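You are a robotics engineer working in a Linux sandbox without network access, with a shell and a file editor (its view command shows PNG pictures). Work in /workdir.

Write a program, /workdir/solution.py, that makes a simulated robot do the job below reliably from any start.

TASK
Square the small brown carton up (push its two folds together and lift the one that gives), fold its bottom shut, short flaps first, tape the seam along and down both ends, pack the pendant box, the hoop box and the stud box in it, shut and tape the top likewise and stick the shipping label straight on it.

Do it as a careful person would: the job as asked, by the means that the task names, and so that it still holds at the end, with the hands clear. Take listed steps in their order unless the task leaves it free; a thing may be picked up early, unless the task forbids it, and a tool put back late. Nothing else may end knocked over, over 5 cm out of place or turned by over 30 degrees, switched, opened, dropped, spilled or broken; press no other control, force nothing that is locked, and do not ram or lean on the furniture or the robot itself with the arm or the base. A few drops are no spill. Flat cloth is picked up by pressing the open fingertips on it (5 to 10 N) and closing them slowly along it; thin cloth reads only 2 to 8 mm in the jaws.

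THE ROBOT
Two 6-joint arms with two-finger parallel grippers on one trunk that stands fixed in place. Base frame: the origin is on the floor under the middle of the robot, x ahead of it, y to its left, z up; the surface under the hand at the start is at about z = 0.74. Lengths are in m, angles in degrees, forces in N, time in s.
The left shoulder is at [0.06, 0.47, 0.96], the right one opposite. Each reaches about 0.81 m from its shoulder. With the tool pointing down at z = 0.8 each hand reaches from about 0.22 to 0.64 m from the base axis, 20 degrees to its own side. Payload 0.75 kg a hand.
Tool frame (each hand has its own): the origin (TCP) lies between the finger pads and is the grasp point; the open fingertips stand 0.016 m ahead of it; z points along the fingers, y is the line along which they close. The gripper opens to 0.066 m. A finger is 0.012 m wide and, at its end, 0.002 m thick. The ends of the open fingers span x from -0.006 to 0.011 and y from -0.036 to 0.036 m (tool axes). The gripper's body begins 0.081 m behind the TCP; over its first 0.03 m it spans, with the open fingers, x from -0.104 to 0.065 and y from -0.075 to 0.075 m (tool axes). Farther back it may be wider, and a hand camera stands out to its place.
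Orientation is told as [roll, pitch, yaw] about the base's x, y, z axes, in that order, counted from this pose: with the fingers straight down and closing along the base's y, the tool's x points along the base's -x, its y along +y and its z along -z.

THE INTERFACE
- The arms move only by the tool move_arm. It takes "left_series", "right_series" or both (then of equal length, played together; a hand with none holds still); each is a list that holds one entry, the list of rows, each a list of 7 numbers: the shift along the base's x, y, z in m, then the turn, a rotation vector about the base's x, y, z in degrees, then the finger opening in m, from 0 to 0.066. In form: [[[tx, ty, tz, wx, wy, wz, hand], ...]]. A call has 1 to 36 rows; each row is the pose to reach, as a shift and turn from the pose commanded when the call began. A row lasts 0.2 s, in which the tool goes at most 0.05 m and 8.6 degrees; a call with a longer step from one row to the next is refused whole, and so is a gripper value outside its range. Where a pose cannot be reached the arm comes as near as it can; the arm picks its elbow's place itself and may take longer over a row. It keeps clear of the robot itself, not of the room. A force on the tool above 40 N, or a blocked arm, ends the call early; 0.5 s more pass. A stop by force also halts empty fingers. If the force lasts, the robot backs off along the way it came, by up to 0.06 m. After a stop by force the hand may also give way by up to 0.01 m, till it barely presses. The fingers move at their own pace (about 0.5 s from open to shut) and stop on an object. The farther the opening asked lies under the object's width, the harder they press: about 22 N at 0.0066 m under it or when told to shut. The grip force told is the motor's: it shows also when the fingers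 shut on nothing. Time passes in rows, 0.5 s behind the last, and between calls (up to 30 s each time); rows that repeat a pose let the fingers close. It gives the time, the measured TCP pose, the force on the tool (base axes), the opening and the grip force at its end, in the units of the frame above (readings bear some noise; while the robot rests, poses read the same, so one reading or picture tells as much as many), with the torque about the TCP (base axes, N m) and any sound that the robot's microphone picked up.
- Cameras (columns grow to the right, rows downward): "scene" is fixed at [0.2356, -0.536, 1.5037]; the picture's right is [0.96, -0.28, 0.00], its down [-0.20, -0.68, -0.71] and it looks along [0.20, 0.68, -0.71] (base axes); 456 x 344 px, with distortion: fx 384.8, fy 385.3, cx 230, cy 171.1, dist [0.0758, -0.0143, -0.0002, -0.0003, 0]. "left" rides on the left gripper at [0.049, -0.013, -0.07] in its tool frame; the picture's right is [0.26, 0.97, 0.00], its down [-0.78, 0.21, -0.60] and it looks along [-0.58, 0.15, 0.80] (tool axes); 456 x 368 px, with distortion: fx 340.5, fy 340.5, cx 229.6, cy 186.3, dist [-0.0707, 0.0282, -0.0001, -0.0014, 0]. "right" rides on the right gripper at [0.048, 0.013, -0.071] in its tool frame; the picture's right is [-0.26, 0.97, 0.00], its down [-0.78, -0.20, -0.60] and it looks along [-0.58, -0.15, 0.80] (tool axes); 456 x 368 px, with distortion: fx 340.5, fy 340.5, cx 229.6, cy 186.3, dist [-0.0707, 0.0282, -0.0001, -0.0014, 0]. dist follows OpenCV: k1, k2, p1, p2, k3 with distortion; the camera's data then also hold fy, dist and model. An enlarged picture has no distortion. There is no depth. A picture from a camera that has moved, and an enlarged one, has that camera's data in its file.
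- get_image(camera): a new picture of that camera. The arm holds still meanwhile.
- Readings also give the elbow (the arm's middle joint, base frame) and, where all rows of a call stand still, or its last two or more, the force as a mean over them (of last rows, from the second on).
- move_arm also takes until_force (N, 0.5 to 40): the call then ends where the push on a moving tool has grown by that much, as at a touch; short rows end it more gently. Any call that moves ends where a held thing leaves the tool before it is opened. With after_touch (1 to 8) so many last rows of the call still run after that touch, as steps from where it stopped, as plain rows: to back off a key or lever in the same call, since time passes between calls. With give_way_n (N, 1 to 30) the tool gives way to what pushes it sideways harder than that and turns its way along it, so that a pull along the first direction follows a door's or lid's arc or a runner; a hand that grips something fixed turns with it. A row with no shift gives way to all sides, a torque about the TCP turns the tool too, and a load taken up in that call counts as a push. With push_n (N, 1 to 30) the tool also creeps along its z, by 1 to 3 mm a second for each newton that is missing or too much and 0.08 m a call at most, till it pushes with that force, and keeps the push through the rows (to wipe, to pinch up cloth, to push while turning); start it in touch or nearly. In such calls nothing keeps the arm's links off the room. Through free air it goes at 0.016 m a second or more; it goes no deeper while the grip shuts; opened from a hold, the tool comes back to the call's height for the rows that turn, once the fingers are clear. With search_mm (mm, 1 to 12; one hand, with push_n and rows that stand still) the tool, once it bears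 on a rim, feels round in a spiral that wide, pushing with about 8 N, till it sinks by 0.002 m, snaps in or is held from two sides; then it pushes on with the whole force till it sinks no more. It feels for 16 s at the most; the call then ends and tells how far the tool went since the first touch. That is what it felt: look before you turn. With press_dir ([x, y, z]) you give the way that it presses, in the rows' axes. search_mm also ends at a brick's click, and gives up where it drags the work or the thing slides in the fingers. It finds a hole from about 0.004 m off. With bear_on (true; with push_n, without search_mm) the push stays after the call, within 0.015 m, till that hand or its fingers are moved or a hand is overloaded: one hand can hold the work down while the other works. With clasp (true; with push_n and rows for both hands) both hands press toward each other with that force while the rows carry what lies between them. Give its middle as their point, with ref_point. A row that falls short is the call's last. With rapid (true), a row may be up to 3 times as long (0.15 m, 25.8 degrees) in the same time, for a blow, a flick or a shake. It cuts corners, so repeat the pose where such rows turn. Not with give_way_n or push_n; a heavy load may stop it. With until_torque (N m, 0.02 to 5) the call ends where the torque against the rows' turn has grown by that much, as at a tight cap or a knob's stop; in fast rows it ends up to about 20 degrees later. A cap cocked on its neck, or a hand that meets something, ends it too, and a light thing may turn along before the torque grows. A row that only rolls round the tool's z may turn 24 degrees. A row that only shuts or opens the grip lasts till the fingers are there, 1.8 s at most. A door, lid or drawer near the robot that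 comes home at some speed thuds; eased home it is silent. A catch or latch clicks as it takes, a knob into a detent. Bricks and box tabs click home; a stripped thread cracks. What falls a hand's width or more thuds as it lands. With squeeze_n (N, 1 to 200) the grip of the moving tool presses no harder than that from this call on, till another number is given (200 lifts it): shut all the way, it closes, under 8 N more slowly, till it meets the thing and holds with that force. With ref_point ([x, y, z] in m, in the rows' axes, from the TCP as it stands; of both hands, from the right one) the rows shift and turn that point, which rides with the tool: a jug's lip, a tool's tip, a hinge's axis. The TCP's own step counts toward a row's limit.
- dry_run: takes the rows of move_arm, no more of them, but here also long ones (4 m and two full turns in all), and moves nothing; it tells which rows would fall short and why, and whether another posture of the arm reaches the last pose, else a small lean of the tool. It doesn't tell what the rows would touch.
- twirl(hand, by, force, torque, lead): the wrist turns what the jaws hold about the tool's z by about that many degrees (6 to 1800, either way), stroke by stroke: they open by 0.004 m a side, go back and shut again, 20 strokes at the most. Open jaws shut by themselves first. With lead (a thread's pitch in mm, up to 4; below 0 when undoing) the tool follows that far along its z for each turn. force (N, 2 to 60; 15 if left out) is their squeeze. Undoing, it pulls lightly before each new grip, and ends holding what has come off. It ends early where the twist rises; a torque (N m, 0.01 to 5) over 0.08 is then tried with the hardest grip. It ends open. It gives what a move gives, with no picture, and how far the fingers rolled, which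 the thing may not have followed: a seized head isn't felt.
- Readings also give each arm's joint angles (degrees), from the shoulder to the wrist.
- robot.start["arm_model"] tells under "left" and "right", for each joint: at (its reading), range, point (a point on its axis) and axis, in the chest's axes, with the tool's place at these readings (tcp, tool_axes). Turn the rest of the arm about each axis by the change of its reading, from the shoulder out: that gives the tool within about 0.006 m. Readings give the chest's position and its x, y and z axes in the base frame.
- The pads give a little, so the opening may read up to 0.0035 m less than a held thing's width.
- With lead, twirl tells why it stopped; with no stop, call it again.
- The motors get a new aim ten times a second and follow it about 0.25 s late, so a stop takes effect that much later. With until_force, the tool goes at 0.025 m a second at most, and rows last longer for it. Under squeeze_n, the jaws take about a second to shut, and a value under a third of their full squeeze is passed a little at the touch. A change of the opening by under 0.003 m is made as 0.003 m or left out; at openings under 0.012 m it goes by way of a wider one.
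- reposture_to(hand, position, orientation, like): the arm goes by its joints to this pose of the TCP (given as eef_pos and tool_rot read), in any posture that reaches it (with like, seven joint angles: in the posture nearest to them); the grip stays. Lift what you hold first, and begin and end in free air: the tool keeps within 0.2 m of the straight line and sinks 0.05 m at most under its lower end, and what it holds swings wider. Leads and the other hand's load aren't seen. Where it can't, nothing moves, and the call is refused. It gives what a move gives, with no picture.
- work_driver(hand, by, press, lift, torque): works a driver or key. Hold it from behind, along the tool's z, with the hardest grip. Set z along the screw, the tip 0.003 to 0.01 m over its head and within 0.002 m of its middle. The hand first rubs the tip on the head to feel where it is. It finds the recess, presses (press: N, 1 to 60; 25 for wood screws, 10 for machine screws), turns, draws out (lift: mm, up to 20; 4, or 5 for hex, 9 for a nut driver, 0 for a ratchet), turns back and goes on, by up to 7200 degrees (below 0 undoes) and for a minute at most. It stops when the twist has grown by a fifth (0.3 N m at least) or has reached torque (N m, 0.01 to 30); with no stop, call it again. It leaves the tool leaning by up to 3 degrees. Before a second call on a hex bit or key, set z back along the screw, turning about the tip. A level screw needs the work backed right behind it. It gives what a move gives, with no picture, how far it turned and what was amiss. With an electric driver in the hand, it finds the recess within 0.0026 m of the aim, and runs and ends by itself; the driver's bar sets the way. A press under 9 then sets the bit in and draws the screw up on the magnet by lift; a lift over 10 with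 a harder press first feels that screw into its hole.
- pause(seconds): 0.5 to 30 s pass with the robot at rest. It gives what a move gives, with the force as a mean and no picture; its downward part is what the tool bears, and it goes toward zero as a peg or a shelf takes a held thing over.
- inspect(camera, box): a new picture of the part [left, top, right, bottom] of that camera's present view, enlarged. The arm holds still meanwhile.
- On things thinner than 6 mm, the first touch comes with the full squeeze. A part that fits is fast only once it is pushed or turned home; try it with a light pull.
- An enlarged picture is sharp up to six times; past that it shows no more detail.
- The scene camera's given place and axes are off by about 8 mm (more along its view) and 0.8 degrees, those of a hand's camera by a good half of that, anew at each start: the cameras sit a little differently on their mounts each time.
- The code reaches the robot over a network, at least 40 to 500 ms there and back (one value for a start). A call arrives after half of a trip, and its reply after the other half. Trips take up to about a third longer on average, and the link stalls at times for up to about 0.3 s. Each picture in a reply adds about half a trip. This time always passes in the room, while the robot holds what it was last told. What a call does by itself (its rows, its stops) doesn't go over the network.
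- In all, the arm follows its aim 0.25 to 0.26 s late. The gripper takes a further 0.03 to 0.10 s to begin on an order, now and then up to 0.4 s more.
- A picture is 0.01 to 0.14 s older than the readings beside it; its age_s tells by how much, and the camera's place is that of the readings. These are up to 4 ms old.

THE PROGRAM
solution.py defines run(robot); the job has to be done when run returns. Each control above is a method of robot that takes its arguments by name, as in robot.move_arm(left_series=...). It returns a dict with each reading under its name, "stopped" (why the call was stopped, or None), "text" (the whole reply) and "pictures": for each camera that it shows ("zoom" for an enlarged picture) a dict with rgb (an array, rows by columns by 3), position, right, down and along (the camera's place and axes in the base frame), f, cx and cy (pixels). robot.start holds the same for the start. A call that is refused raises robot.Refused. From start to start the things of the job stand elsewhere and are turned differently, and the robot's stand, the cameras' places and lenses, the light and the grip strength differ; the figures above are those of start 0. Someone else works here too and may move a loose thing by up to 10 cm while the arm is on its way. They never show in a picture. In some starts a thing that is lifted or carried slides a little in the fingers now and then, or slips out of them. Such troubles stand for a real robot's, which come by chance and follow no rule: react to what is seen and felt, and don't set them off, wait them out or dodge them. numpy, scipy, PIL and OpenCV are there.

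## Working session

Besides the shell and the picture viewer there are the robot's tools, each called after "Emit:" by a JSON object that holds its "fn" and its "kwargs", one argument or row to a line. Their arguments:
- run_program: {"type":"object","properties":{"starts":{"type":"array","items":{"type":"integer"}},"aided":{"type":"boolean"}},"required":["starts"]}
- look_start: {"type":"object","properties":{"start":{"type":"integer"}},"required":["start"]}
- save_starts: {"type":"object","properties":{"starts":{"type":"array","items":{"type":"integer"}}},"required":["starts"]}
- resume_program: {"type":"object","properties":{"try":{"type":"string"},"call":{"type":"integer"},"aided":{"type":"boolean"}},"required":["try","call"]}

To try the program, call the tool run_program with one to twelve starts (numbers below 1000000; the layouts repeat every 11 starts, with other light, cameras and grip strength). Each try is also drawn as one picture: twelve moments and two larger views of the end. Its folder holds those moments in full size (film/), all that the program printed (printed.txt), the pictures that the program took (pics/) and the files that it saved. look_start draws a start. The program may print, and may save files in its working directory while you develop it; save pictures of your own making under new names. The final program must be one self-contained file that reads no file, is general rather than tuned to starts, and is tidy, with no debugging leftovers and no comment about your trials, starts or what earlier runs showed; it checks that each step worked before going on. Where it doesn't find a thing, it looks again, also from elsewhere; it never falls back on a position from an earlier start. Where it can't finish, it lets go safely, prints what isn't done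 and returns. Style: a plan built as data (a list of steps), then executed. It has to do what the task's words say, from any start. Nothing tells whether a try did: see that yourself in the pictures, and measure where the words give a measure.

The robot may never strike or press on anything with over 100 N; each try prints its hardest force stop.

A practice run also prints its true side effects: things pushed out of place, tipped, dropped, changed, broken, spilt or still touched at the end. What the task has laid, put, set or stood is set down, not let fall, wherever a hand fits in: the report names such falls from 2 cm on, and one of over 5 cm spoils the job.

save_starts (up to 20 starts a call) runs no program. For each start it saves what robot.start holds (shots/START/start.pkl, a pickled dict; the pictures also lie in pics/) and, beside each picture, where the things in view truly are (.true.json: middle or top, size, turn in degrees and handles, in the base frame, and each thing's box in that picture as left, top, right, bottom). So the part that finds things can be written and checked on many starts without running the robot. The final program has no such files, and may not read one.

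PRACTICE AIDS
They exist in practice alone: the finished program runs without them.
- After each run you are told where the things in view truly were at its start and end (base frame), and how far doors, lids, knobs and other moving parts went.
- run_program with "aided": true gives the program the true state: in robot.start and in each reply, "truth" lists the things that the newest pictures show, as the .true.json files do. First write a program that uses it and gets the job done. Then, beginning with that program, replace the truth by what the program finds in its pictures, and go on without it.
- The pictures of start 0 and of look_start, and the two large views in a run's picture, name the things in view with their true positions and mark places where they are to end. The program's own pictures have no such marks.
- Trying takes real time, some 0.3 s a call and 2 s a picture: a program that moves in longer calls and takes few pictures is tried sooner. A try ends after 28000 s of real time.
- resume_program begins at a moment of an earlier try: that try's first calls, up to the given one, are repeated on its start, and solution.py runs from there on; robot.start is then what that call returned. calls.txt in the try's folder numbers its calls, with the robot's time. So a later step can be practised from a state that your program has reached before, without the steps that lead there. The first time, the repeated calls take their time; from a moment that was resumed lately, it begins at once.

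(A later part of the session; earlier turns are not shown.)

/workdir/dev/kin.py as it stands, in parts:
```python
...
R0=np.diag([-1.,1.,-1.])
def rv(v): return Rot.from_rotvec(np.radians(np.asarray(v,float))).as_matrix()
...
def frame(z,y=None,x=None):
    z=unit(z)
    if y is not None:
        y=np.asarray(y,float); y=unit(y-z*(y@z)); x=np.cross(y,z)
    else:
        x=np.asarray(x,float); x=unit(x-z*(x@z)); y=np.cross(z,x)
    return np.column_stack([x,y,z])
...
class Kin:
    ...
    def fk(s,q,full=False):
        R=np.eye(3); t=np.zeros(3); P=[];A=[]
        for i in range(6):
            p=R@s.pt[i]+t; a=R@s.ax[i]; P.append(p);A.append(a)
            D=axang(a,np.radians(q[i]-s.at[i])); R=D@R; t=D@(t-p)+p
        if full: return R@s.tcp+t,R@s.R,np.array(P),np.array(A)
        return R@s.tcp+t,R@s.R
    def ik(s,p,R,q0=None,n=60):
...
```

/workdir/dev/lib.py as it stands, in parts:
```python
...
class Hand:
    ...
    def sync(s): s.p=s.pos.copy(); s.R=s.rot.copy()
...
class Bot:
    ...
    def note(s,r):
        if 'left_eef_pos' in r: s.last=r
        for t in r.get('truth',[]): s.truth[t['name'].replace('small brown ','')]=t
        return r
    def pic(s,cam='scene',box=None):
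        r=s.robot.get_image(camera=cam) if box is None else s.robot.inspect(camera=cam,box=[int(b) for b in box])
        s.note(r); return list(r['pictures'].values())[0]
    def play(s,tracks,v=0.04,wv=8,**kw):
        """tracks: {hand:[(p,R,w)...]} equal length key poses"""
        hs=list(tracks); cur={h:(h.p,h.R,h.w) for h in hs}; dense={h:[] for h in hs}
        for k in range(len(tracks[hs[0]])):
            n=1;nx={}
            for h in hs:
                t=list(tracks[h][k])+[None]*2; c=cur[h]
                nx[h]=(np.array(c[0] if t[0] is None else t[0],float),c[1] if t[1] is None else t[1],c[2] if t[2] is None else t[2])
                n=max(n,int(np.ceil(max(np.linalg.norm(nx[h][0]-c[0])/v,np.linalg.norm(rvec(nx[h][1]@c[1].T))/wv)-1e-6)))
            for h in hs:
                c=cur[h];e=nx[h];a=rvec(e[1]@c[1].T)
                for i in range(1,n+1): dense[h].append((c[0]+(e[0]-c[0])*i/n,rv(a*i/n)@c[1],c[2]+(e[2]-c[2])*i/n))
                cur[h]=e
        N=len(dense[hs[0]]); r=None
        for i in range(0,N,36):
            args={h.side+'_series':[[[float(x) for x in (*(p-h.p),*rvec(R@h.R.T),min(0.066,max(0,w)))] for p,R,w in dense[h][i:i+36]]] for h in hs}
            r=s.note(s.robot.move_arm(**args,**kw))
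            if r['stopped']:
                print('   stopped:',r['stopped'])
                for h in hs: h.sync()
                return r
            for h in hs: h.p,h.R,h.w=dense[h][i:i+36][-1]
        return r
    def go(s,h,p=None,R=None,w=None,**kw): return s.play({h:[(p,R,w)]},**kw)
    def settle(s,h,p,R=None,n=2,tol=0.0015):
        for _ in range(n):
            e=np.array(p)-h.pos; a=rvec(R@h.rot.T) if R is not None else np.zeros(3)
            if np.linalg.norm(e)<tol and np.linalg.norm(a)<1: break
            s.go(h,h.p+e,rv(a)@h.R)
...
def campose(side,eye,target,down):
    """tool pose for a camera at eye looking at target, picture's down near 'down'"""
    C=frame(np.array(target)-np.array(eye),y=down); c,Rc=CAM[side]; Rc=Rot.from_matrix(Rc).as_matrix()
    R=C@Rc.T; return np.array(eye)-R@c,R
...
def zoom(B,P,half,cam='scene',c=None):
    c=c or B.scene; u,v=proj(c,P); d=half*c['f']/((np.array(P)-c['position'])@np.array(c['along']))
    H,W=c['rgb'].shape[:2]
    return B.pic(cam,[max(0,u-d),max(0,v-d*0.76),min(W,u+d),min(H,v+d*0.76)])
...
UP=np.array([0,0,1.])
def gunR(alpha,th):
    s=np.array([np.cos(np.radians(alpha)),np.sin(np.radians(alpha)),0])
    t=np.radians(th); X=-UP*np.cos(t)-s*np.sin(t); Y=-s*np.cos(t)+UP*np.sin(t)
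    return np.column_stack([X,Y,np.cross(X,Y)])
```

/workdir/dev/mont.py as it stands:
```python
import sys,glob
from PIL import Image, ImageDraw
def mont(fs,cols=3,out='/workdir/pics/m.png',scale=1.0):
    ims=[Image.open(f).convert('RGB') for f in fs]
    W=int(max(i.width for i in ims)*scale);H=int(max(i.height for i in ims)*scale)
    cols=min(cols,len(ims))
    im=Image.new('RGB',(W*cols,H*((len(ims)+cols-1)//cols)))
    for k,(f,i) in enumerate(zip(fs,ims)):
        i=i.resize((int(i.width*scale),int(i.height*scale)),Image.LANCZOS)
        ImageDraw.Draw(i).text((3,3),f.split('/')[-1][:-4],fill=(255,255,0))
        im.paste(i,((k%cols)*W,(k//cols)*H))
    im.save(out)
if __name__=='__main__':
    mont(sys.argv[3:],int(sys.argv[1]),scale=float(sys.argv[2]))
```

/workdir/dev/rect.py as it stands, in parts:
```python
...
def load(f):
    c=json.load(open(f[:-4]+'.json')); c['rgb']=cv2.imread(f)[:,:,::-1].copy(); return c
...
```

Emit:
{"fn": "run_program", "kwargs": {
  "starts": [5],
  "aided": true
}}

```text
start 5: the program ran to its end; ended at 44 s after 35 calls; force stops 0; side effects: none; picture: runs/007_start5/film.png
truly, at the start (base frame, m): pendant box middle [0.284, -0.09, 0.757], turned -120.0 degrees; small brown carton inside top [0.28, 0.275, 0.818], turned -90.0 degrees; hoop box middle [0.411, -0.108, 0.757], turned -145.0 degrees; stud box middle [0.503, 0.13, 0.757], turned 129.0 degrees; shipping label middle [0.513, -0.05, 0.815], turned -90.0 degrees; label feeder middle [0.551, -0.05, 0.777], turned -90.0 degrees; small brown carton right top flap middle [0.4, 0.1, 0.744], turned to -0.0 degrees (shut 90.0, open 0.0); small brown carton back wall middle [0.32, 0.125, 0.751], turned to 178.0 degrees (shut 90.0,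 open 0.0); small brown carton back top flap middle [0.404, 0.125, 0.751], turned to 0.0 degrees (shut 90.0, open 0.0); small brown carton left wall middle [0.32, 0.3, 0.748], turned to 2.0 degrees (shut 90.0, open 0.0); small brown carton back bottom flap middle [0.236, 0.125, 0.751], turned to 0.0 degrees (shut 90.0, open 0.0); small brown carton left top flap middle [0.4, 0.3, 0.748], turned to 0.0 degrees (shut 90.0, open 0.0); small brown carton front top flap middle [0.404, 0.275, 0.742], turned to 0.0 degrees (shut 90.0, open 0.0); small brown carton left bottom flap middle [0.24, 0.3, 0.748], turned to 0.0 degrees (shut 90.0, open 0.0); small brown carton front bottom flap middle [0.236, 0.275, 0.742], turned to 0.0 degrees (shut 90.0, open 0.0); copper fan pendant middle [0.527, -0.315, 0.77], turned -90.0 degrees
truly, at the end (base frame, m): pendant box middle [0.284, -0.09, 0.757], turned -120.0 degrees; small brown carton inside top [0.28, 0.275, 0.818], turned -90.0 degrees; hoop box middle [0.411, -0.108, 0.757], turned -145.0 degrees; stud box middle [0.503, 0.13, 0.757], turned 129.0 degrees; shipping label middle [0.513, -0.05, 0.815], turned -90.0 degrees; red tape gun middle [0.358, 0.5, 0.769], turned -1.0 degrees; small brown carton left wall middle [0.32, 0.3, 0.748], turned to 2.0 degrees (shut 90.0, open 0.0); small brown carton left bottom flap middle [0.24, 0.3, 0.748], turned to 0.0 degrees (shut 90.0, open 0.0); small brown carton left top flap middle [0.4, 0.3, 0.748], turned to 0.0 degrees (shut 90.0, open 0.0); small brown carton front bottom flap middle [0.236, 0.275, 0.742], turned to 0.0 degrees (shut 90.0, open 0.0); small brown carton front top flap middle [0.404, 0.275, 0.742], turned to 0.0 degrees (shut 90.0, open 0.0); label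 feeder middle [0.551, -0.05, 0.777], turned -90.0 degrees; small brown carton right top flap middle [0.4, 0.1, 0.744], turned to -0.0 degrees (shut 90.0, open 0.0); small brown carton back wall middle [0.32, 0.125, 0.751], turned to 178.0 degrees (shut 90.0, open 0.0); small brown carton back top flap middle [0.404, 0.125, 0.751], turned to 0.0 degrees (shut 90.0, open 0.0); small brown carton back bottom flap middle [0.236, 0.125, 0.751], turned to 0.0 degrees (shut 90.0, open 0.0)
truly, parts that move: small brown carton right top flap turns from 90 (shut) to 0 (open) degrees: -0 at the start, -0 to -0 on the way, -0 at the end; small brown carton back wall turns from 90 (shut) to 0 (open) degrees: 178 at the start, 178 to 178 on the way, 178 at the end; small brown carton back top flap turns from 90 (shut) to 0 (open) degrees: 0 at the start, 0 to 0 on the way, 0 at the end; small brown carton left wall turns from 90 (shut) to 0 (open) degrees: 2 at the start, 2 to 2 on the way, 2 at the end; small brown carton back bottom flap turns from 90 (shut) to 0 (open) degrees: 0 at the start, 0 to 0 on the way, 0 at the end; small brown carton left top flap turns from 90 (shut) to 0 (open) degrees: 0 at the start, 0 to 0 on the way, 0 at the end; small brown carton front top flap turns from 90 (shut) to 0 (open) degrees: 0 at the start, 0 to 0 on the way, 0 at the end; small brown carton left bottom flap turns from 90 (shut) to 0 (open) degrees: 0 at the start, 0 to 0 on the way, 0 at the end
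[ 0.  0. -1.]
l [0.3119 0.4838 0.768 ] dp [-0.1 -0.9  5.3] dR [-0.6 -1.   0.1] F [-0.5 -0.1  2.7] w 0.049
l [0.3113 0.4841 0.7678] dp [-0.7 -0.6  5.1] dR [-0.6 -0.7  0.2] F [-1.2 -0.2  3.7] w 0.0223 33.0
l [0.3026 0.4835 0.7905] dp [-9.4 -1.2 -2.2] dR [-0.7  1.3  0.2] F [ 0.5 -0.1 -9.9] w 0.022 [-0.05, 0.16, -0.06]
{'name': 'red tape gun', 'centre': [0.348, 0.504, 0.786], 'size': [0.307, 0.125, 0.058], 'yaw': 3.0, 'tilt': 7, 'foot_top_z': [0.739, 0.833], 'handles': [[0.257, 0.481, 0.797]]}
l [0.3012 0.4835 0.859 ] dp [-10.8  -1.2  -3.7] dR [-0.6  1.6  0.2] F [  0.2  -0.1 -10.4] w 0.022 [-0.09, 0.17, -0.01]
{'name': 'red tape gun', 'centre': [0.346, 0.504, 0.836], 'size': [0.307, 0.125, 0.058], 'yaw': 3.0, 'tilt': 29, 'foot_top_z': [0.737, 0.935], 'handles': [[0.265, 0.482, 0.88]]}
l [0.3121 0.4841 0.7681] dp [ 0.1 -0.6  5.4] dR [-0.6 -0.6  0.2] F [ 0.2 -1.3  6.2] w 0.022
{'name': 'red tape gun', 'centre': [0.357, 0.504, 0.769], 'size': [0.307, 0.125, 0.058], 'yaw': 3.0, 'tilt': 0, 'foot_top_z': [0.74, 0.798], 'handles': [[0.265, 0.481, 0.769]]}
[ 0.6419  0.0336 -0.766 ]
l [0.3047 0.4825 0.7707] dp [ -7.4  -5.1 334.9] dR [-1.8 -0.1  0.6] F [-2.3  2.   4.2] w 0.0497
l [0.3063 0.4828 0.7696] dp [ -5.8  -4.8 333.8] dR [-1.6 -0.8  0.8] F [-4.1  1.7  3.6] w 0.0223 33.7
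l [0.3035 0.4838 0.7934] dp [ -8.6  -3.8 327.6] dR [-1.6  0.5  0.4] F [  2.5  -0.6 -13.8] w 0.022 [-0.12, 0.18, 0.1]
{'name': 'red tape gun', 'centre': [0.356, 0.501, 0.792], 'size': [0.307, 0.125, 0.058], 'yaw': 1.0, 'tilt': 2, 'foot_top_z': [0.757, 0.828], 'handles': [[0.262, 0.481, 0.795]]}
l [0.2966 0.4852 0.8579] dp [-15.5  -2.4 322.1] dR [-1.4  1.5  0.6] F [ -0.4   2.  -11.1] w 0.022 [-0.08, 0.17, -0.04]
{'name': 'red tape gun', 'centre': [0.349, 0.503, 0.857], 'size': [0.307, 0.125, 0.058], 'yaw': 1.0, 'tilt': 4, 'foot_top_z': [0.818, 0.896], 'handles': [[0.256, 0.484, 0.86]]}
l [0.3052 0.485  0.77  ] dp [ -6.9  -2.6 334.2] dR [-1.7 -0.6  0.7] F [-5.9  0.5 14.1] w 0.022
{'name': 'red tape gun', 'centre': [0.358, 0.5, 0.769], 'size': [0.307, 0.125, 0.058], 'yaw': -1.0, 'tilt': 0, 'foot_top_z': [0.74, 0.798], 'handles': [[0.265, 0.484, 0.769]]}
```

```bash
cd /workdir; D=$(ls -d runs/* | tail -1); python3 dev/mont.py 6 0.66 $(ls $D/pics/*.png | grep -v /000_ | head -12)
```

```text
(no output)
```

View /workdir/pics/m.png

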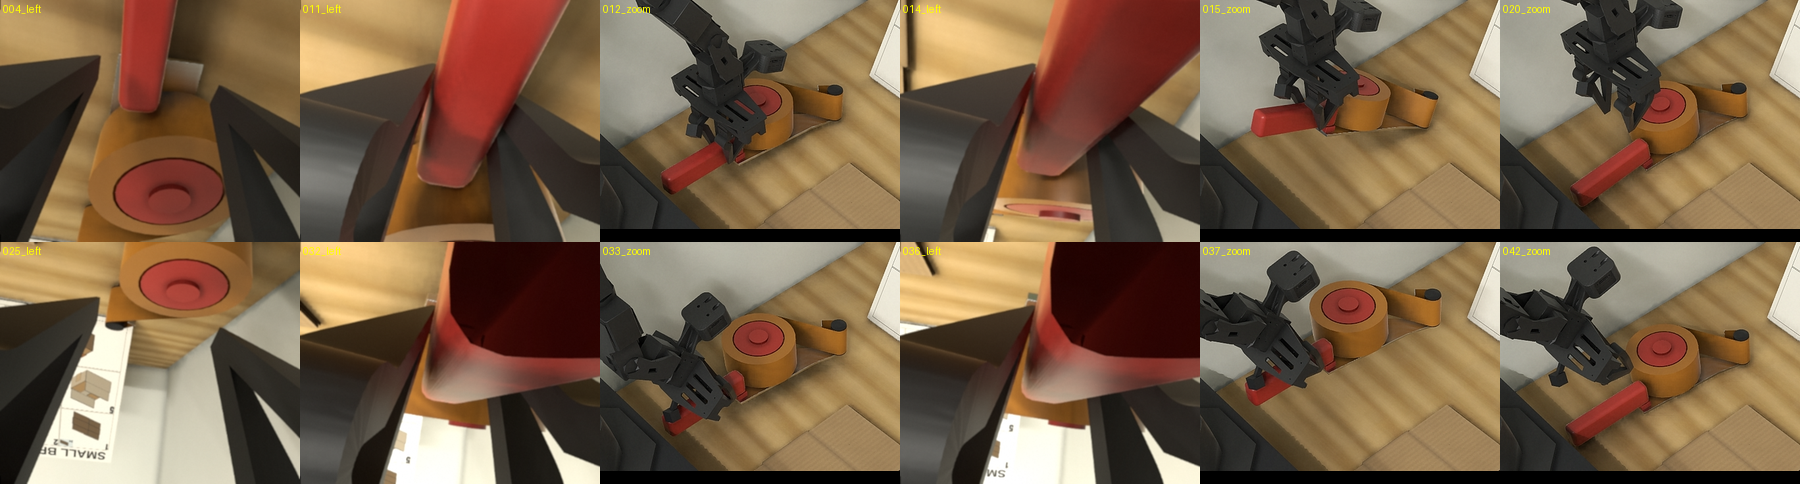

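```bash
cd /workdir; sed -n 14,30p runs/007_start5/calls.txt; python3 - <<'E'
import re
s=open('/workdir/dev/lib.py').read()
s=s.replace("""        if 'left_eef_pos' in r: s.last=r
""","""        if 'left_eef_pos' in r:
            s.last=r
            for l in r['text'].split('\\n'):
                if not l.startswith(('left_','right_','time_s','chest','left joints allow','right joints allow','stopped')): print('   #',l[:300])
""")
open('/workdir/dev/lib.py','w').write(s)
E
cat > solution.py <<'E'
import sys,time; sys.path.insert(0,'/workdir/dev')
from lib import *
def run(robot):
    B=Bot(robot); L,R=B.L,B.R
    print(list(robot.start))
    g=np.array([0.357,0.504,0.769]); Rg=rv([0,0,3]); G=R0@rv([0,-40,0])
    if G[0,2]<0: G=R0@rv([0,40,0])
    p=g+Rg@[-0.05,-0.017,0]; Rt=Rg@G; print(L)
    B.play({L:[(p+0.15*UP,Rt,0.05),(p+0.05*UP,)]}); print(L,L.q)
    B.settle(L,p+0.05*UP,Rt,n=1); print(L,L.q)
    B.settle(L,p+0.05*UP,Rt,n=1); print(L,L.q)
E
```

```text
14 17.8 s move_arm
15 19.2 s move_arm
16 20.6 s move_arm
17 20.9 s inspect
18 24.0 s move_arm
19 25.1 s move_arm
20 26.2 s move_arm
21 26.6 s get_image
22 27.9 s move_arm
23 28.9 s move_arm
24 30.9 s move_arm
25 32.1 s move_arm
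26 33.6 s move_arm
27 33.9 s get_image
28 34.4 s inspect
29 36.8 s move_arm
30 37.1 s get_image
```

Emit:
{"fn": "resume_program", "kwargs": {
  "try": "007_start5",
  "call": 18,
  "aided": true
}}

```text
start 5: the program ran to its end; ended at 27 s after 3 calls; force stops 0; side effects: none; picture: runs/008_start5/film.png
truly, at the start (base frame, m): pendant box middle [0.284, -0.09, 0.757], turned -120.0 degrees; small brown carton inside top [0.28, 0.275, 0.818], turned -90.0 degrees; hoop box middle [0.411, -0.108, 0.757], turned -145.0 degrees; stud box middle [0.503, 0.13, 0.757], turned 129.0 degrees; shipping label middle [0.513, -0.05, 0.815], turned -90.0 degrees; label feeder middle [0.551, -0.05, 0.777], turned -90.0 degrees; small brown carton right top flap middle [0.4, 0.1, 0.744], turned to -0.0 degrees (shut 90.0, open 0.0); small brown carton back wall middle [0.32, 0.125, 0.751], turned to 178.0 degrees (shut 90.0, open 0.0); small brown carton back top flap middle [0.404, 0.125, 0.751], turned to 0.0 degrees (shut 90.0, open 0.0); small brown carton left wall middle [0.32, 0.3, 0.748], turned to 2.0 degrees (shut 90.0, open 0.0); small brown carton back bottom flap middle [0.236, 0.125, 0.751], turned to 0.0 degrees (shut 90.0, open 0.0); small brown carton left top flap middle [0.4, 0.3, 0.748], turned to 0.0 degrees (shut 90.0, open 0.0); small brown carton front top flap middle [0.404, 0.275, 0.742], turned to 0.0 degrees (shut 90.0, open 0.0); small brown carton left bottom flap middle [0.24, 0.3, 0.748], turned to 0.0 degrees (shut 90.0, open 0.0); small brown carton front bottom flap middle [0.236, 0.275, 0.742], turned to 0.0 degrees (shut 90.0, open 0.0); copper fan pendant middle [0.527, -0.315, 0.77], turned -90.0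 degrees
truly, at the end (base frame, m): pendant box middle [0.284, -0.09, 0.757], turned -120.0 degrees; small brown carton inside top [0.28, 0.275, 0.818], turned -90.0 degrees; hoop box middle [0.411, -0.108, 0.757], turned -145.0 degrees; stud box middle [0.503, 0.13, 0.757], turned 129.0 degrees; shipping label middle [0.513, -0.05, 0.815], turned -90.0 degrees; red tape gun middle [0.357, 0.504, 0.769], turned 3.0 degrees; small brown carton left wall middle [0.32, 0.3, 0.748], turned to 2.0 degrees (shut 90.0, open 0.0); small brown carton left bottom flap middle [0.24, 0.3, 0.748], turned to 0.0 degrees (shut 90.0, open 0.0); small brown carton left top flap middle [0.4, 0.3, 0.748], turned to 0.0 degrees (shut 90.0, open 0.0); small brown carton front bottom flap middle [0.236, 0.275, 0.742], turned to 0.0 degrees (shut 90.0, open 0.0); small brown carton front top flap middle [0.404, 0.275, 0.742], turned to 0.0 degrees (shut 90.0, open 0.0); label feeder middle [0.551, -0.05, 0.777], turned -90.0 degrees; small brown carton right top flap middle [0.4, 0.1, 0.744], turned to -0.0 degrees (shut 90.0, open 0.0); small brown carton back wall middle [0.32, 0.125, 0.751], turned to 178.0 degrees (shut 90.0, open 0.0); small brown carton back top flap middle [0.404, 0.125, 0.751], turned to 0.0 degrees (shut 90.0, open 0.0); small brown carton back bottom flap middle [0.236, 0.125, 0.751], turned to 0.0 degrees (shut 90.0, open 0.0)
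truly, parts that move: small brown carton right top flap turns from 90 (shut) to 0 (open) degrees: -0 at the start, -0 to -0 on the way, -0 at the end; small brown carton back wall turns from 90 (shut) to 0 (open) degrees: 178 at the start, 178 to 178 on the way, 178 at the end; small brown carton back top flap turns from 90 (shut) to 0 (open) degrees: 0 at the start, 0 to 0 on the way, 0 at the end; small brown carton left wall turns from 90 (shut) to 0 (open) degrees: 2 at the start, 2 to 2 on the way, 2 at the end; small brown carton back bottom flap turns from 90 (shut) to 0 (open) degrees: 0 at the start, 0 to 0 on the way, 0 at the end; small brown carton left top flap turns from 90 (shut) to 0 (open) degrees: 0 at the start, 0 to 0 on the way, 0 at the end; small brown carton front top flap turns from 90 (shut) to 0 (open) degrees: 0 at the start, 0 to 0 on the way, 0 at the end; small brown carton left bottom flap turns from 90 (shut) to 0 (open) degrees: 0 at the start, 0 to 0 on the way, 0 at the end
   # left hand out of reach, approached as far as the arm can: row 8 (row 8: the arm can't take that pose from this posture; short by 0.021 m and 0.0 degrees)
['stopped', 'text', 'time_s', 'left_eef_pos', 'left_tool_rot', 'left_ft_force', 'left_ft_torque', 'left_gripper_width', 'left_grip_force', 'left_joint angles', 'left_elbow', 'left hand out of reach, approached as far as the arm can', 'right_eef_pos', 'right_tool_rot', 'right_ft_force', 'right_ft_torque', 'right_gripper_width', 'right_grip_force', 'right_joint angles', 'right_elbow', "left joints allow a turn about the tool's z of", 'chest position', 'chest axes', 'truth', 'pictures', 'arm_model']
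l [0.3072 0.4838 0.879 ] dp [0. 0. 0.] dR [0. 0. 0.] F [-0.1  0.5  3.5] w 0.0497
   # left hand out of reach, approached as far as the arm can: row 1 (row 1: the arm can't take that pose from this posture; short by 0.018 m and 0.0 degrees)
l [0.3059 0.4827 0.8778] dp [-2.1 -1.7 58.8] dR [-0.5  0.3 -0.2] F [ 4.9 -1.4 -3.6] w 0.0497 [ -3.7 -26.8 164.9  22.8   2.5 -23.3]
   # left hand out of reach, approached as far as the arm can: row 1 (row 1: the arm can't take that pose from this posture; short by 0.027 m and 0.0 degrees)
l [0.3073 0.4838 0.8788] dp [ -2.7  -2.3 118.6] dR [-0.7 -0.1 -0.1] F [1.5 2.1 4.6] w 0.0497 [ -3.7 -26.7 164.9  24.6   1.6 -25. ]
   # left hand out of reach, approached as far as the arm can: row 1 (row 1: the arm can't take that pose from this posture; short by 0.028 m and 0.0 degrees)
l [0.3072 0.4842 0.8779] dp [ -3.5  -2.5 177.5] dR [-1.  -0.6  0.2] F [1.2 2.8 4.3] w 0.0497 [ -3.7 -26.4 165.   25.    1.1 -25.2]
```

```bash
cd /workdir
python3 - <<'E'
s=open('/workdir/dev/lib.py').read()
s=s.replace("""            for h in hs: h.p,h.R,h.w=dense[h][i:i+36][-1]
""","""            for h in hs:
                h.p,h.R,h.w=dense[h][i:i+36][-1]
                if any(k.startswith(h.side+' hand out of reach') for k in r) and np.linalg.norm(h.p-h.pos)>0.015: h.sync()
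""")
s=s.replace("""    def settle(s""","""    def joints(s,h,qs,w=None,**kw):
        q=h.kin.ik(h.p,h.R,h.q)[0]; T=[]
        for q1 in qs:
            n=int(abs(q1-q).max()/6)+1
            T+=[(*h.kin.fk(q+(q1-q)*k/n),w) for k in range(1,n+1)]; q=q1
        return s.play({h:T},**kw)
    def settle(s""")
s+='''
def sols(K,p,R):
    out=[]; rng=np.random.default_rng(0)
    for k in range(16):
        q0=np.array([40,10,90,rng.uniform(-170,170),rng.uniform(-100,100),rng.uniform(-170,170)])
        q,e=K.ik(p,R,q0,80)
        if e<1e-3 and not any(abs(q-o).max()<3 for o in out): out.append(q)
    return sorted(out,key=lambda q:abs(q[3]))
ROLLER=np.array([0.141,-0.05,0])
def graspG(tau): return frame([np.sin(np.radians(tau)),0,-np.cos(np.radians(tau))],y=[0,1,0])
'''
open('/workdir/dev/lib.py','w').write(s)
E
cat > dev/t1.py <<'E'
import sys; sys.path.insert(0,'/workdir/dev')
from lib import *
S=pickle.load(open('/workdir/shots/5/start.pkl','rb')); K=Kin(S,'left')
G=graspG(40); g=np.array([-0.05,-0.017,0])
for y,th in [(0.06,0),(0.15,0),(0.25,0),(0.2,30),(0.2,-45),(0.25,-60)]:
    Rg=gunR(90,th); p=np.array([0.32,y,0.77])+Rg@(g-ROLLER)
    print(y,th,p,[np.round(q) for q in sols(K,p,Rg@G)])
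for z in (0.77,0.8,0.85):
    print([np.round(q) for q in sols(K,np.array([0.305,0.483,z]),rv([0,0,8])@G)])
E
python3 dev/t1.py
```

```text
0.06 0 [0.32  0.027 0.961] [array([ 76.,  25.,  88., -55.,  65., -80.]), array([ 76.,  25.,  88., 125., -65., 100.])]
0.15 0 [0.32  0.117 0.961] [array([ 73.,  10., 111., -59.,  59., -74.]), array([ 73.,  10., 111., 121., -59., 106.])]
0.25 0 [0.32  0.217 0.961] [array([ 67.,  -5., 131., -64.,  52., -72.]), array([ 67.,  -5., 131., 116., -52., 108.])]
0.2 30 [0.32   0.2669 0.9519] [array([ 52., -21., 152.,  82., -25., 154.]), array([ 52., -21., 152., -99.,  25., -26.])]
0.2 -45 [0.32   0.0416 0.8817] [array([  78.,   49.,   69.,  -57.,   93., -109.]), array([ 78.,  49.,  69., 123., -93.,  71.])]
0.25 -60 [0.32   0.0681 0.8369] [array([  78.,   56.,   70.,  -61.,   97., -114.]), array([ 78.,  56.,  70., 119., -97.,  66.])]
[array([  2.,  21., 168.,   9., -48.,   2.])]
[array([  2.,   6., 169.,  12., -35.,  -2.])]
[array([  2., -17., 167.,  34., -12., -25.]), array([   2.,  -17.,  167., -146.,   12.,  155.])]
```

```bash
cd /workdir; cat > solution.py <<'E'
import sys,time; sys.path.insert(0,'/workdir/dev')
from lib import *
def run(robot):
    B=Bot(robot); L,R=B.L,B.R; B.scene=robot.start['pictures']['scene']
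    g=np.array([0.354,0.506,0.769]); Rg=rv([0,0,8]); G=graspG(40); gp=np.array([-0.05,-0.017,0])
    p=g+Rg@gp; Rt=Rg@G
    B.play({L:[(p+[0.04,0,0.15],Rg@graspG(25),0.05),(p+[0.01,0,0.05],Rg@graspG(30)),(p+[0.004,0,0.02],Rt)]})
    B.go(L,L.p-0.02*UP,v=0.015); B.settle(L,p,Rt); print(L)
    B.go(L,w=0.0); print(L)
    B.play({L:[(L.p+[0.02,0,0.03],),(L.p+[0.05,-0.05,0.09],)]},v=0.015); print(L)
    def pose(y,z,th):
        Rg=gunR(90,th); return np.array([0.32,y,z])+Rg@(gp-ROLLER),Rg@G
    p,Rr=campose('right',[0.46,-0.04,0.90],[0.32,0.13,0.77],[0,0,1]); print(p,Rr[:,2],sols(R.kin,p,Rr))
    B.go(R,[0.42,-0.25,1.0])
    q=sols(L.kin,*pose(0.08,0.85,0))[0]
    B.go(L,[0.36,0.3,1.0],rv([0,0,-30])@Rt,v=0.025)
    B.joints(L,[q],v=0.025); print(L,L.q)
    def look():
        zoom(B,[0.32,0.16,0.80],0.17); t=B.truth.get('red tape gun'); print('   ',t['centre'],t['yaw'],t['tilt'],t['handles'],t['foot_top_z'],[ (k,v.get('centre')) for k,v in B.truth.items() if 'tape' in k and 'gun' not in k])
    B.settle(L,*pose(0.08,0.80,0)); print(L); look()
    B.go(L,L.p-0.06*UP,until_force=10); print(L); look()
    B.go(L,L.p-0.006*UP); print(L)
    for k in range(4):
        B.go(L,L.p+[0,0.03,0],v=0.01); print(L,B.last['left_ft_torque'])
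        if k%2: look()
    for k in range(5):
        B.go(L,L.p+[0,0.005,0.015],v=0.01); print(L,B.last['left_ft_torque']); look()
    print(list(B.truth))
E
```

```text
(no output)
```

Emit:
{"fn": "run_program", "kwargs": {
  "starts": [5],
  "aided": true
}}

```text
start 5: the program ran to its end; ended at 45 s after 31 calls; force stops 0; side effects: none; picture: runs/009_start5/film.png
truly, at the start (base frame, m): pendant box middle [0.284, -0.09, 0.757], turned -120.0 degrees; small brown carton inside top [0.28, 0.275, 0.818], turned -90.0 degrees; hoop box middle [0.411, -0.108, 0.757], turned -145.0 degrees; stud box middle [0.503, 0.13, 0.757], turned 129.0 degrees; shipping label middle [0.513, -0.05, 0.815], turned -90.0 degrees; label feeder middle [0.551, -0.05, 0.777], turned -90.0 degrees; small brown carton right top flap middle [0.4, 0.1, 0.744], turned to -0.0 degrees (shut 90.0, open 0.0); small brown carton back wall middle [0.32, 0.125, 0.751], turned to 178.0 degrees (shut 90.0, open 0.0); small brown carton back top flap middle [0.404, 0.125, 0.751], turned to 0.0 degrees (shut 90.0, open 0.0); small brown carton left wall middle [0.32, 0.3, 0.748], turned to 2.0 degrees (shut 90.0, open 0.0); small brown carton back bottom flap middle [0.236, 0.125, 0.751], turned to 0.0 degrees (shut 90.0, open 0.0); small brown carton left top flap middle [0.4, 0.3, 0.748], turned to 0.0 degrees (shut 90.0, open 0.0); small brown carton front top flap middle [0.404, 0.275, 0.742], turned to 0.0 degrees (shut 90.0, open 0.0); small brown carton left bottom flap middle [0.24, 0.3, 0.748], turned to 0.0 degrees (shut 90.0, open 0.0); small brown carton front bottom flap middle [0.236, 0.275, 0.742], turned to 0.0 degrees (shut 90.0, open 0.0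); copper fan pendant middle [0.527, -0.315, 0.77], turned -90.0 degrees
truly, at the end (base frame, m): pendant box middle [0.284, -0.09, 0.757], turned -120.0 degrees; small brown carton inside top [0.28, 0.275, 0.818], turned -90.0 degrees; hoop box middle [0.411, -0.108, 0.757], turned -145.0 degrees; stud box middle [0.503, 0.13, 0.757], turned 129.0 degrees; shipping label middle [0.513, -0.05, 0.815], turned -90.0 degrees; black fan pendant middle [0.455, -0.315, 0.77], turned -90.0 degrees; gold fan pendant middle [0.491, -0.315, 0.77], turned -90.0 degrees; small brown carton back wall middle [0.32, 0.125, 0.751], turned to 178.0 degrees (shut 90.0, open 0.0); copper fan pendant middle [0.527, -0.315, 0.77], turned -90.0 degrees; small brown carton back bottom flap middle [0.236, 0.125, 0.751], turned to 0.0 degrees (shut 90.0, open 0.0); small brown carton right wall middle [0.32, 0.1, 0.744], turned to 2.0 degrees (shut 90.0, open 0.0); small brown carton back top flap middle [0.404, 0.125, 0.751], turned to 0.0 degrees (shut 90.0, open 0.0); small brown carton left wall middle [0.32, 0.3, 0.748], turned to 2.0 degrees (shut 90.0, open 0.0); small brown carton front bottom flap middle [0.236, 0.275, 0.742], turned to 0.0 degrees (shut 90.0, open 0.0); small brown carton right top flap middle [0.4, 0.1, 0.744], turned to -0.0 degrees (shut 90.0, open 0.0); black fan pendant middle [0.563, -0.315, 0.77], turned -90.0 degrees
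truly, parts that move: small brown carton right top flap turns from 90 (shut) to 0 (open) degrees: -0 at the start, -0 to -0 on the way, -0 at the end; small brown carton back wall turns from 90 (shut) to 0 (open) degrees: 178 at the start, 178 to 178 on the way, 178 at the end; small brown carton back top flap turns from 90 (shut) to 0 (open) degrees: 0 at the start, 0 to 0 on the way, 0 at the end; small brown carton left wall turns from 90 (shut) to 0 (open) degrees: 2 at the start, 2 to 2 on the way, 2 at the end; small brown carton back bottom flap turns from 90 (shut) to 0 (open) degrees: 0 at the start, 0 to 0 on the way, 0 at the end; small brown carton left top flap turns from 90 (shut) to 0 (open) degrees: 0 at the start, 0 to 0 on the way, 0 at the end; small brown carton front top flap turns from 90 (shut) to 0 (open) degrees: 0 at the start, 0 to 0 on the way, 0 at the end; small brown carton left bottom flap turns from 90 (shut) to 0 (open) degrees: 0 at the start, 0 to 0 on the way, 0 at the end

l [0.3181 0.0476 1.0305] dp [ -1.9   0.6 -10.5] dR [1.1 1.  0.3] F [-2.5  8.  -2.9] w 0.0 [ 75.8  17.4  85.5 -50.8  71.9 -89.9]
l [0.3204 0.0464 0.9905] dp [-1.  -1.4 -3.3] dR [ 0.9  0.5 -0. ] F [ 0.3 -0.2  2.9] w 0.0
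    [0.354, 0.504, 0.769] 10.0 0 [[0.265, 0.471, 0.769]] [0.74, 0.798] []
l [0.3203 0.0471 0.9314] dp [-1.1 -0.7 -2.4] dR [0.8 0.6 0.1] F [-0.3 -1.3  3.6] w 0.0
    [0.354, 0.504, 0.769] 10.0 0 [[0.265, 0.471, 0.769]] [0.74, 0.798] []
l [0.3206 0.0466 0.9256] dp [-0.8 -1.2 -2.2] dR [0.8 0.6 0.2] F [ 0.4 -3.   2. ] w 0.0
l [0.319  0.078  0.9135] dp [ -2.4   0.2 -14.3] dR [2.1 0.9 0. ] F [ 2.4 -8.8 -3. ] w 0.0 [0.07, 0.06, 0.03]
l [0.3182 0.1069 0.9166] dp [ -3.2  -0.9 -11.2] dR [1.9 0.8 0. ] F [ 2.7 -7.5 -2.9] w 0.0 [0.1, 0.05, 0.07]
    [0.354, 0.504, 0.769] 10.0 0 [[0.265, 0.471, 0.769]] [0.74, 0.798] []
l [0.3194 0.1379 0.9171] dp [ -2.    0.1 -10.7] dR [ 1.7  0.8 -0. ] F [ 1.6 -7.4 -2.6] w 0.0 [0.1, 0.03, 0.06]
l [0.3188 0.1659 0.9192] dp [-2.6 -1.9 -8.6] dR [ 1.6  0.8 -0.1] F [ 1.9 -6.8 -2. ] w 0.0 [0.11, 0.01, 0.08]
    [0.354, 0.504, 0.769] 10.0 0 [[0.265, 0.471, 0.769]] [0.74, 0.798] []
l [0.3193 0.1708 0.9338] dp [-2.1 -2.  -9. ] dR [ 1.1  0.7 -0.1] F [ 1.7 -6.9 -3.4] w 0.0 [-0.14, -0.03, -0.06]
    [0.354, 0.504, 0.769] 10.0 0 [[0.265, 0.471, 0.769]] [0.74, 0.798] []
l [0.3187 0.1764 0.9482] dp [-2.7 -1.4 -9.6] dR [ 1.2  0.7 -0.1] F [ 1.7 -5.2 -4.4] w 0.0 [-0.16, 0.0, -0.05]
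    [0.354, 0.504, 0.769] 10.0 0 [[0.265, 0.471, 0.769]] [0.74, 0.798] []
l [0.3181 0.1827 0.9617] dp [ -3.3  -0.1 -11.1] dR [ 1.6  0.9 -0.1] F [ 0.7 -2.9 -4.4] w 0.0 [-0.14, -0.08, -0.11]
    [0.354, 0.504, 0.769] 10.0 0 [[0.265, 0.471, 0.769]] [0.74, 0.798] []
l [0.3182 0.1891 0.9749] dp [ -3.2   1.3 -12.9] dR [1.8 1.  0. ] F [-0.5 -1.3 -5.5] w 0.0 [-0.17, -0.03, -0.11]
    [0.354, 0.504, 0.769] 10.0 0 [[0.265, 0.471, 0.769]] [0.74, 0.798] []
l [0.3185 0.1944 0.9902] dp [ -2.9   1.6 -12.6] dR [ 1.8  0.9 -0. ] F [ 0.  -0.1 -5.6] w 0.0 [-0.12, -0.02, -0.09]
    [0.354, 0.504, 0.769] 10.0 0 [[0.265, 0.471, 0.769]] [0.74, 0.798] []
['pendant box', 'carton inside', 'hoop box', 'stud box', 'shipping label', 'label feeder', 'carton right top flap', 'carton back wall', 'carton back top flap', 'carton left wall', 'carton back bottom flap', 'carton left top flap', 'carton front top flap', 'carton left bottom flap', 'carton front bottom flap', 'copper fan pendant', 'red tape gun', 'black fan pendant', 'gold fan pendant', 'spacer sleeve', 'hook bar', 'carton right wall']
```

```bash
cd /workdir; D=$(ls -d runs/* | tail -1); python3 dev/mont.py 5 0.8 $(ls $D/pics/*.png | grep -v /000_ | head -12)
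```

```text
(no output)
```

View /workdir/pics/m.png

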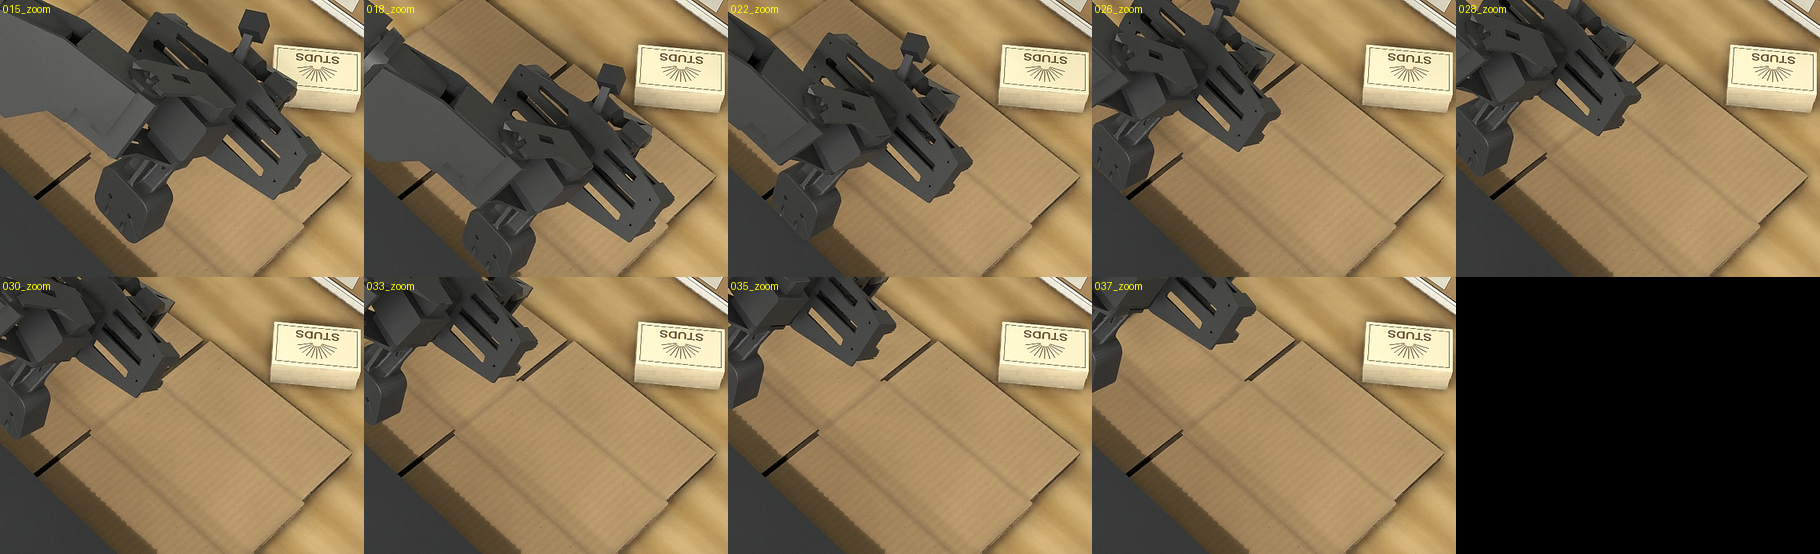

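```bash
cd /workdir; head -9 runs/009_start5/printed.txt | cut -c1-260
```

```text
   # left hand out of reach, approached as far as the arm can: row 10 (row 10: the arm can't take that pose from this posture; short by 0.017 m and 1.0 degrees)
   # left hand out of reach, approached as far as the arm can: row 1 (row 1: the arm can't take that pose from this posture; short by 0.006 m and 0.0 degrees)
   # left hand out of reach, approached as far as the arm can: row 1 (row 1: the arm can't take that pose from this posture; short by 0.034 m and 5.0 degrees)
   # left hand out of reach, approached as far as the arm can: row 1 (row 1: the arm can't take that pose from this posture; short by 0.033 m and 5.0 degrees)
l [0.3206 0.4806 0.835 ] dp [0. 0. 0.] dR [0. 0. 0.] F [1.4 0.2 0.9] w 0.049
l [0.3197 0.4806 0.8341] dp [-0.9  0.  -0.9] dR [-0.   0.2  0.2] F [ 1.9  1.9 -0.4] w 0.0
l [0.3633 0.4319 0.9162] dp [-7.3  1.3 -8.8] dR [ 0.5  1.8 -0.1] F [ 0.7  1.6 -4.5] w 0.0
[0.4137 0.0168 0.8537] [-0.2456  0.2974 -0.9226] [array([ 46.707 ,  59.1491,  35.5534,  22.6434,  82.8953, -99.8941]), array([  46.6939,   59.2093,   35.4281, -157.3609,  -82.9573,   80.1226])]
l [0.3181 0.0476 1.0305] dp [ -1.9   0.6 -10.5] dR [1.1 1.  0.3] F [-2.5  8.  -2.9] w 0.0 [ 75.8  17.4  85.5 -50.8  71.9 -89.9]
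```

```bash
cd /workdir; python3 - <<'E'
s=open('solution.py').read()
s=s.replace("""    g=np.array([0.354,0.506,0.769]); Rg=rv([0,0,8]);""","""    B.go(L,[0.36,0.52,0.95],R0); B.pic('left'); t=B.truth['red tape gun']; print(t)
    g=np.array(t['centre']); Rg=rv([0,0,t['yaw']]);""")
s=s.replace("0.32,","0.37,")
s=s.replace("    print(list(B.truth))\n","")
s=s.replace("""    B.go(R,[0.42,-0.25,1.0])
""","""    B.go(R,[0.42,-0.3,1.0])
""")
s=s.replace("zoom(B,[0.37,0.16,0.80],0.17); t=","B.pic('right'); t=")
s=s.replace("""    def look():""","""    p,Rr=campose('right',[0.52,-0.10,0.93],[0.37,0.13,0.80],[0,0,1]); print(p,Rr[:,2],sols(R.kin,p,Rr))
    B.joints(R,sols(R.kin,p,Rr)[:1])
    def look():""")
open('solution.py','w').write(s)
E
grep -n campose solution.py; python3 -c "
import sys; sys.path.insert(0,'/workdir/dev')
from lib import *
S=pickle.load(open('/workdir/shots/7/start.pkl','rb')); K=Kin(S,'right')
p,Rr=campose('right',[0.52,-0.10,0.93],[0.37,0.13,0.80],[0,0,1]); print(p,Rr[:,2],sols(K,p,Rr))
p,Rr=campose('right',[0.47,-0.08,0.93],[0.37,0.13,0.80],[0,0,1]); print(p,Rr[:,2],sols(K,p,Rr))
p,Rr=campose('right',[0.50,-0.03,0.93],[0.37,0.13,0.80],[0,0,-1]); print(p,Rr[:,2],sols(K,p,Rr))
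"
```

```text
14:    p,Rr=campose('right',[0.46,-0.04,0.90],[0.37,0.13,0.77],[0,0,1]); print(p,Rr[:,2],sols(R.kin,p,Rr))
19:    p,Rr=campose('right',[0.52,-0.10,0.93],[0.37,0.13,0.80],[0,0,1]); print(p,Rr[:,2],sols(R.kin,p,Rr))
[ 0.4781 -0.0352  0.8905] [-0.2561  0.3917 -0.8837] [array([  37.2522,   60.0119,   28.3193,   27.7819,   89.5643, -100.3246]), array([  37.246 ,   59.9146,   28.4982, -152.2061,  -89.4927,   79.6243])]
[ 0.4384 -0.0127  0.8854] [-0.1756  0.3676 -0.9133] [array([ 42.8976,  49.6191,  48.256 ,  23.5945,  75.7896, -91.9239]), array([  42.8931,   49.5752,   48.3276, -156.3887,  -75.7649,   88.0499])]
[0.4526 0.0278 0.886 ] [-0.6282  0.774   0.0789] []
```

```bash
cd /workdir; sed -i 's/\[0.52,-0.10,0.93\]/[0.50,-0.09,0.91]/' solution.py; cat >> dev/lib.py <<'E'
import sys as _s, io as _io
class Quiet:
    """keeps the run's reply short: the log goes to log.txt"""
    def __enter__(s): s.o=_s.stdout; _s.stdout=open('log.txt','w',buffering=1)
    def __exit__(s,*a): _s.stdout=s.o
E
cat > dev/show.sh <<'E'
#!/bin/bash
# show.sh cols scale [grep pattern] [max]
D=$(ls -d /workdir/runs/* | tail -1); python3 /workdir/dev/mont.py $1 $2 $(ls $D/pics/*.png | grep -v /000_ | grep -E "${3:-.}" | ${4:-head -20})
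E
chmod +x dev/show.sh
```

```text
(no output)
```

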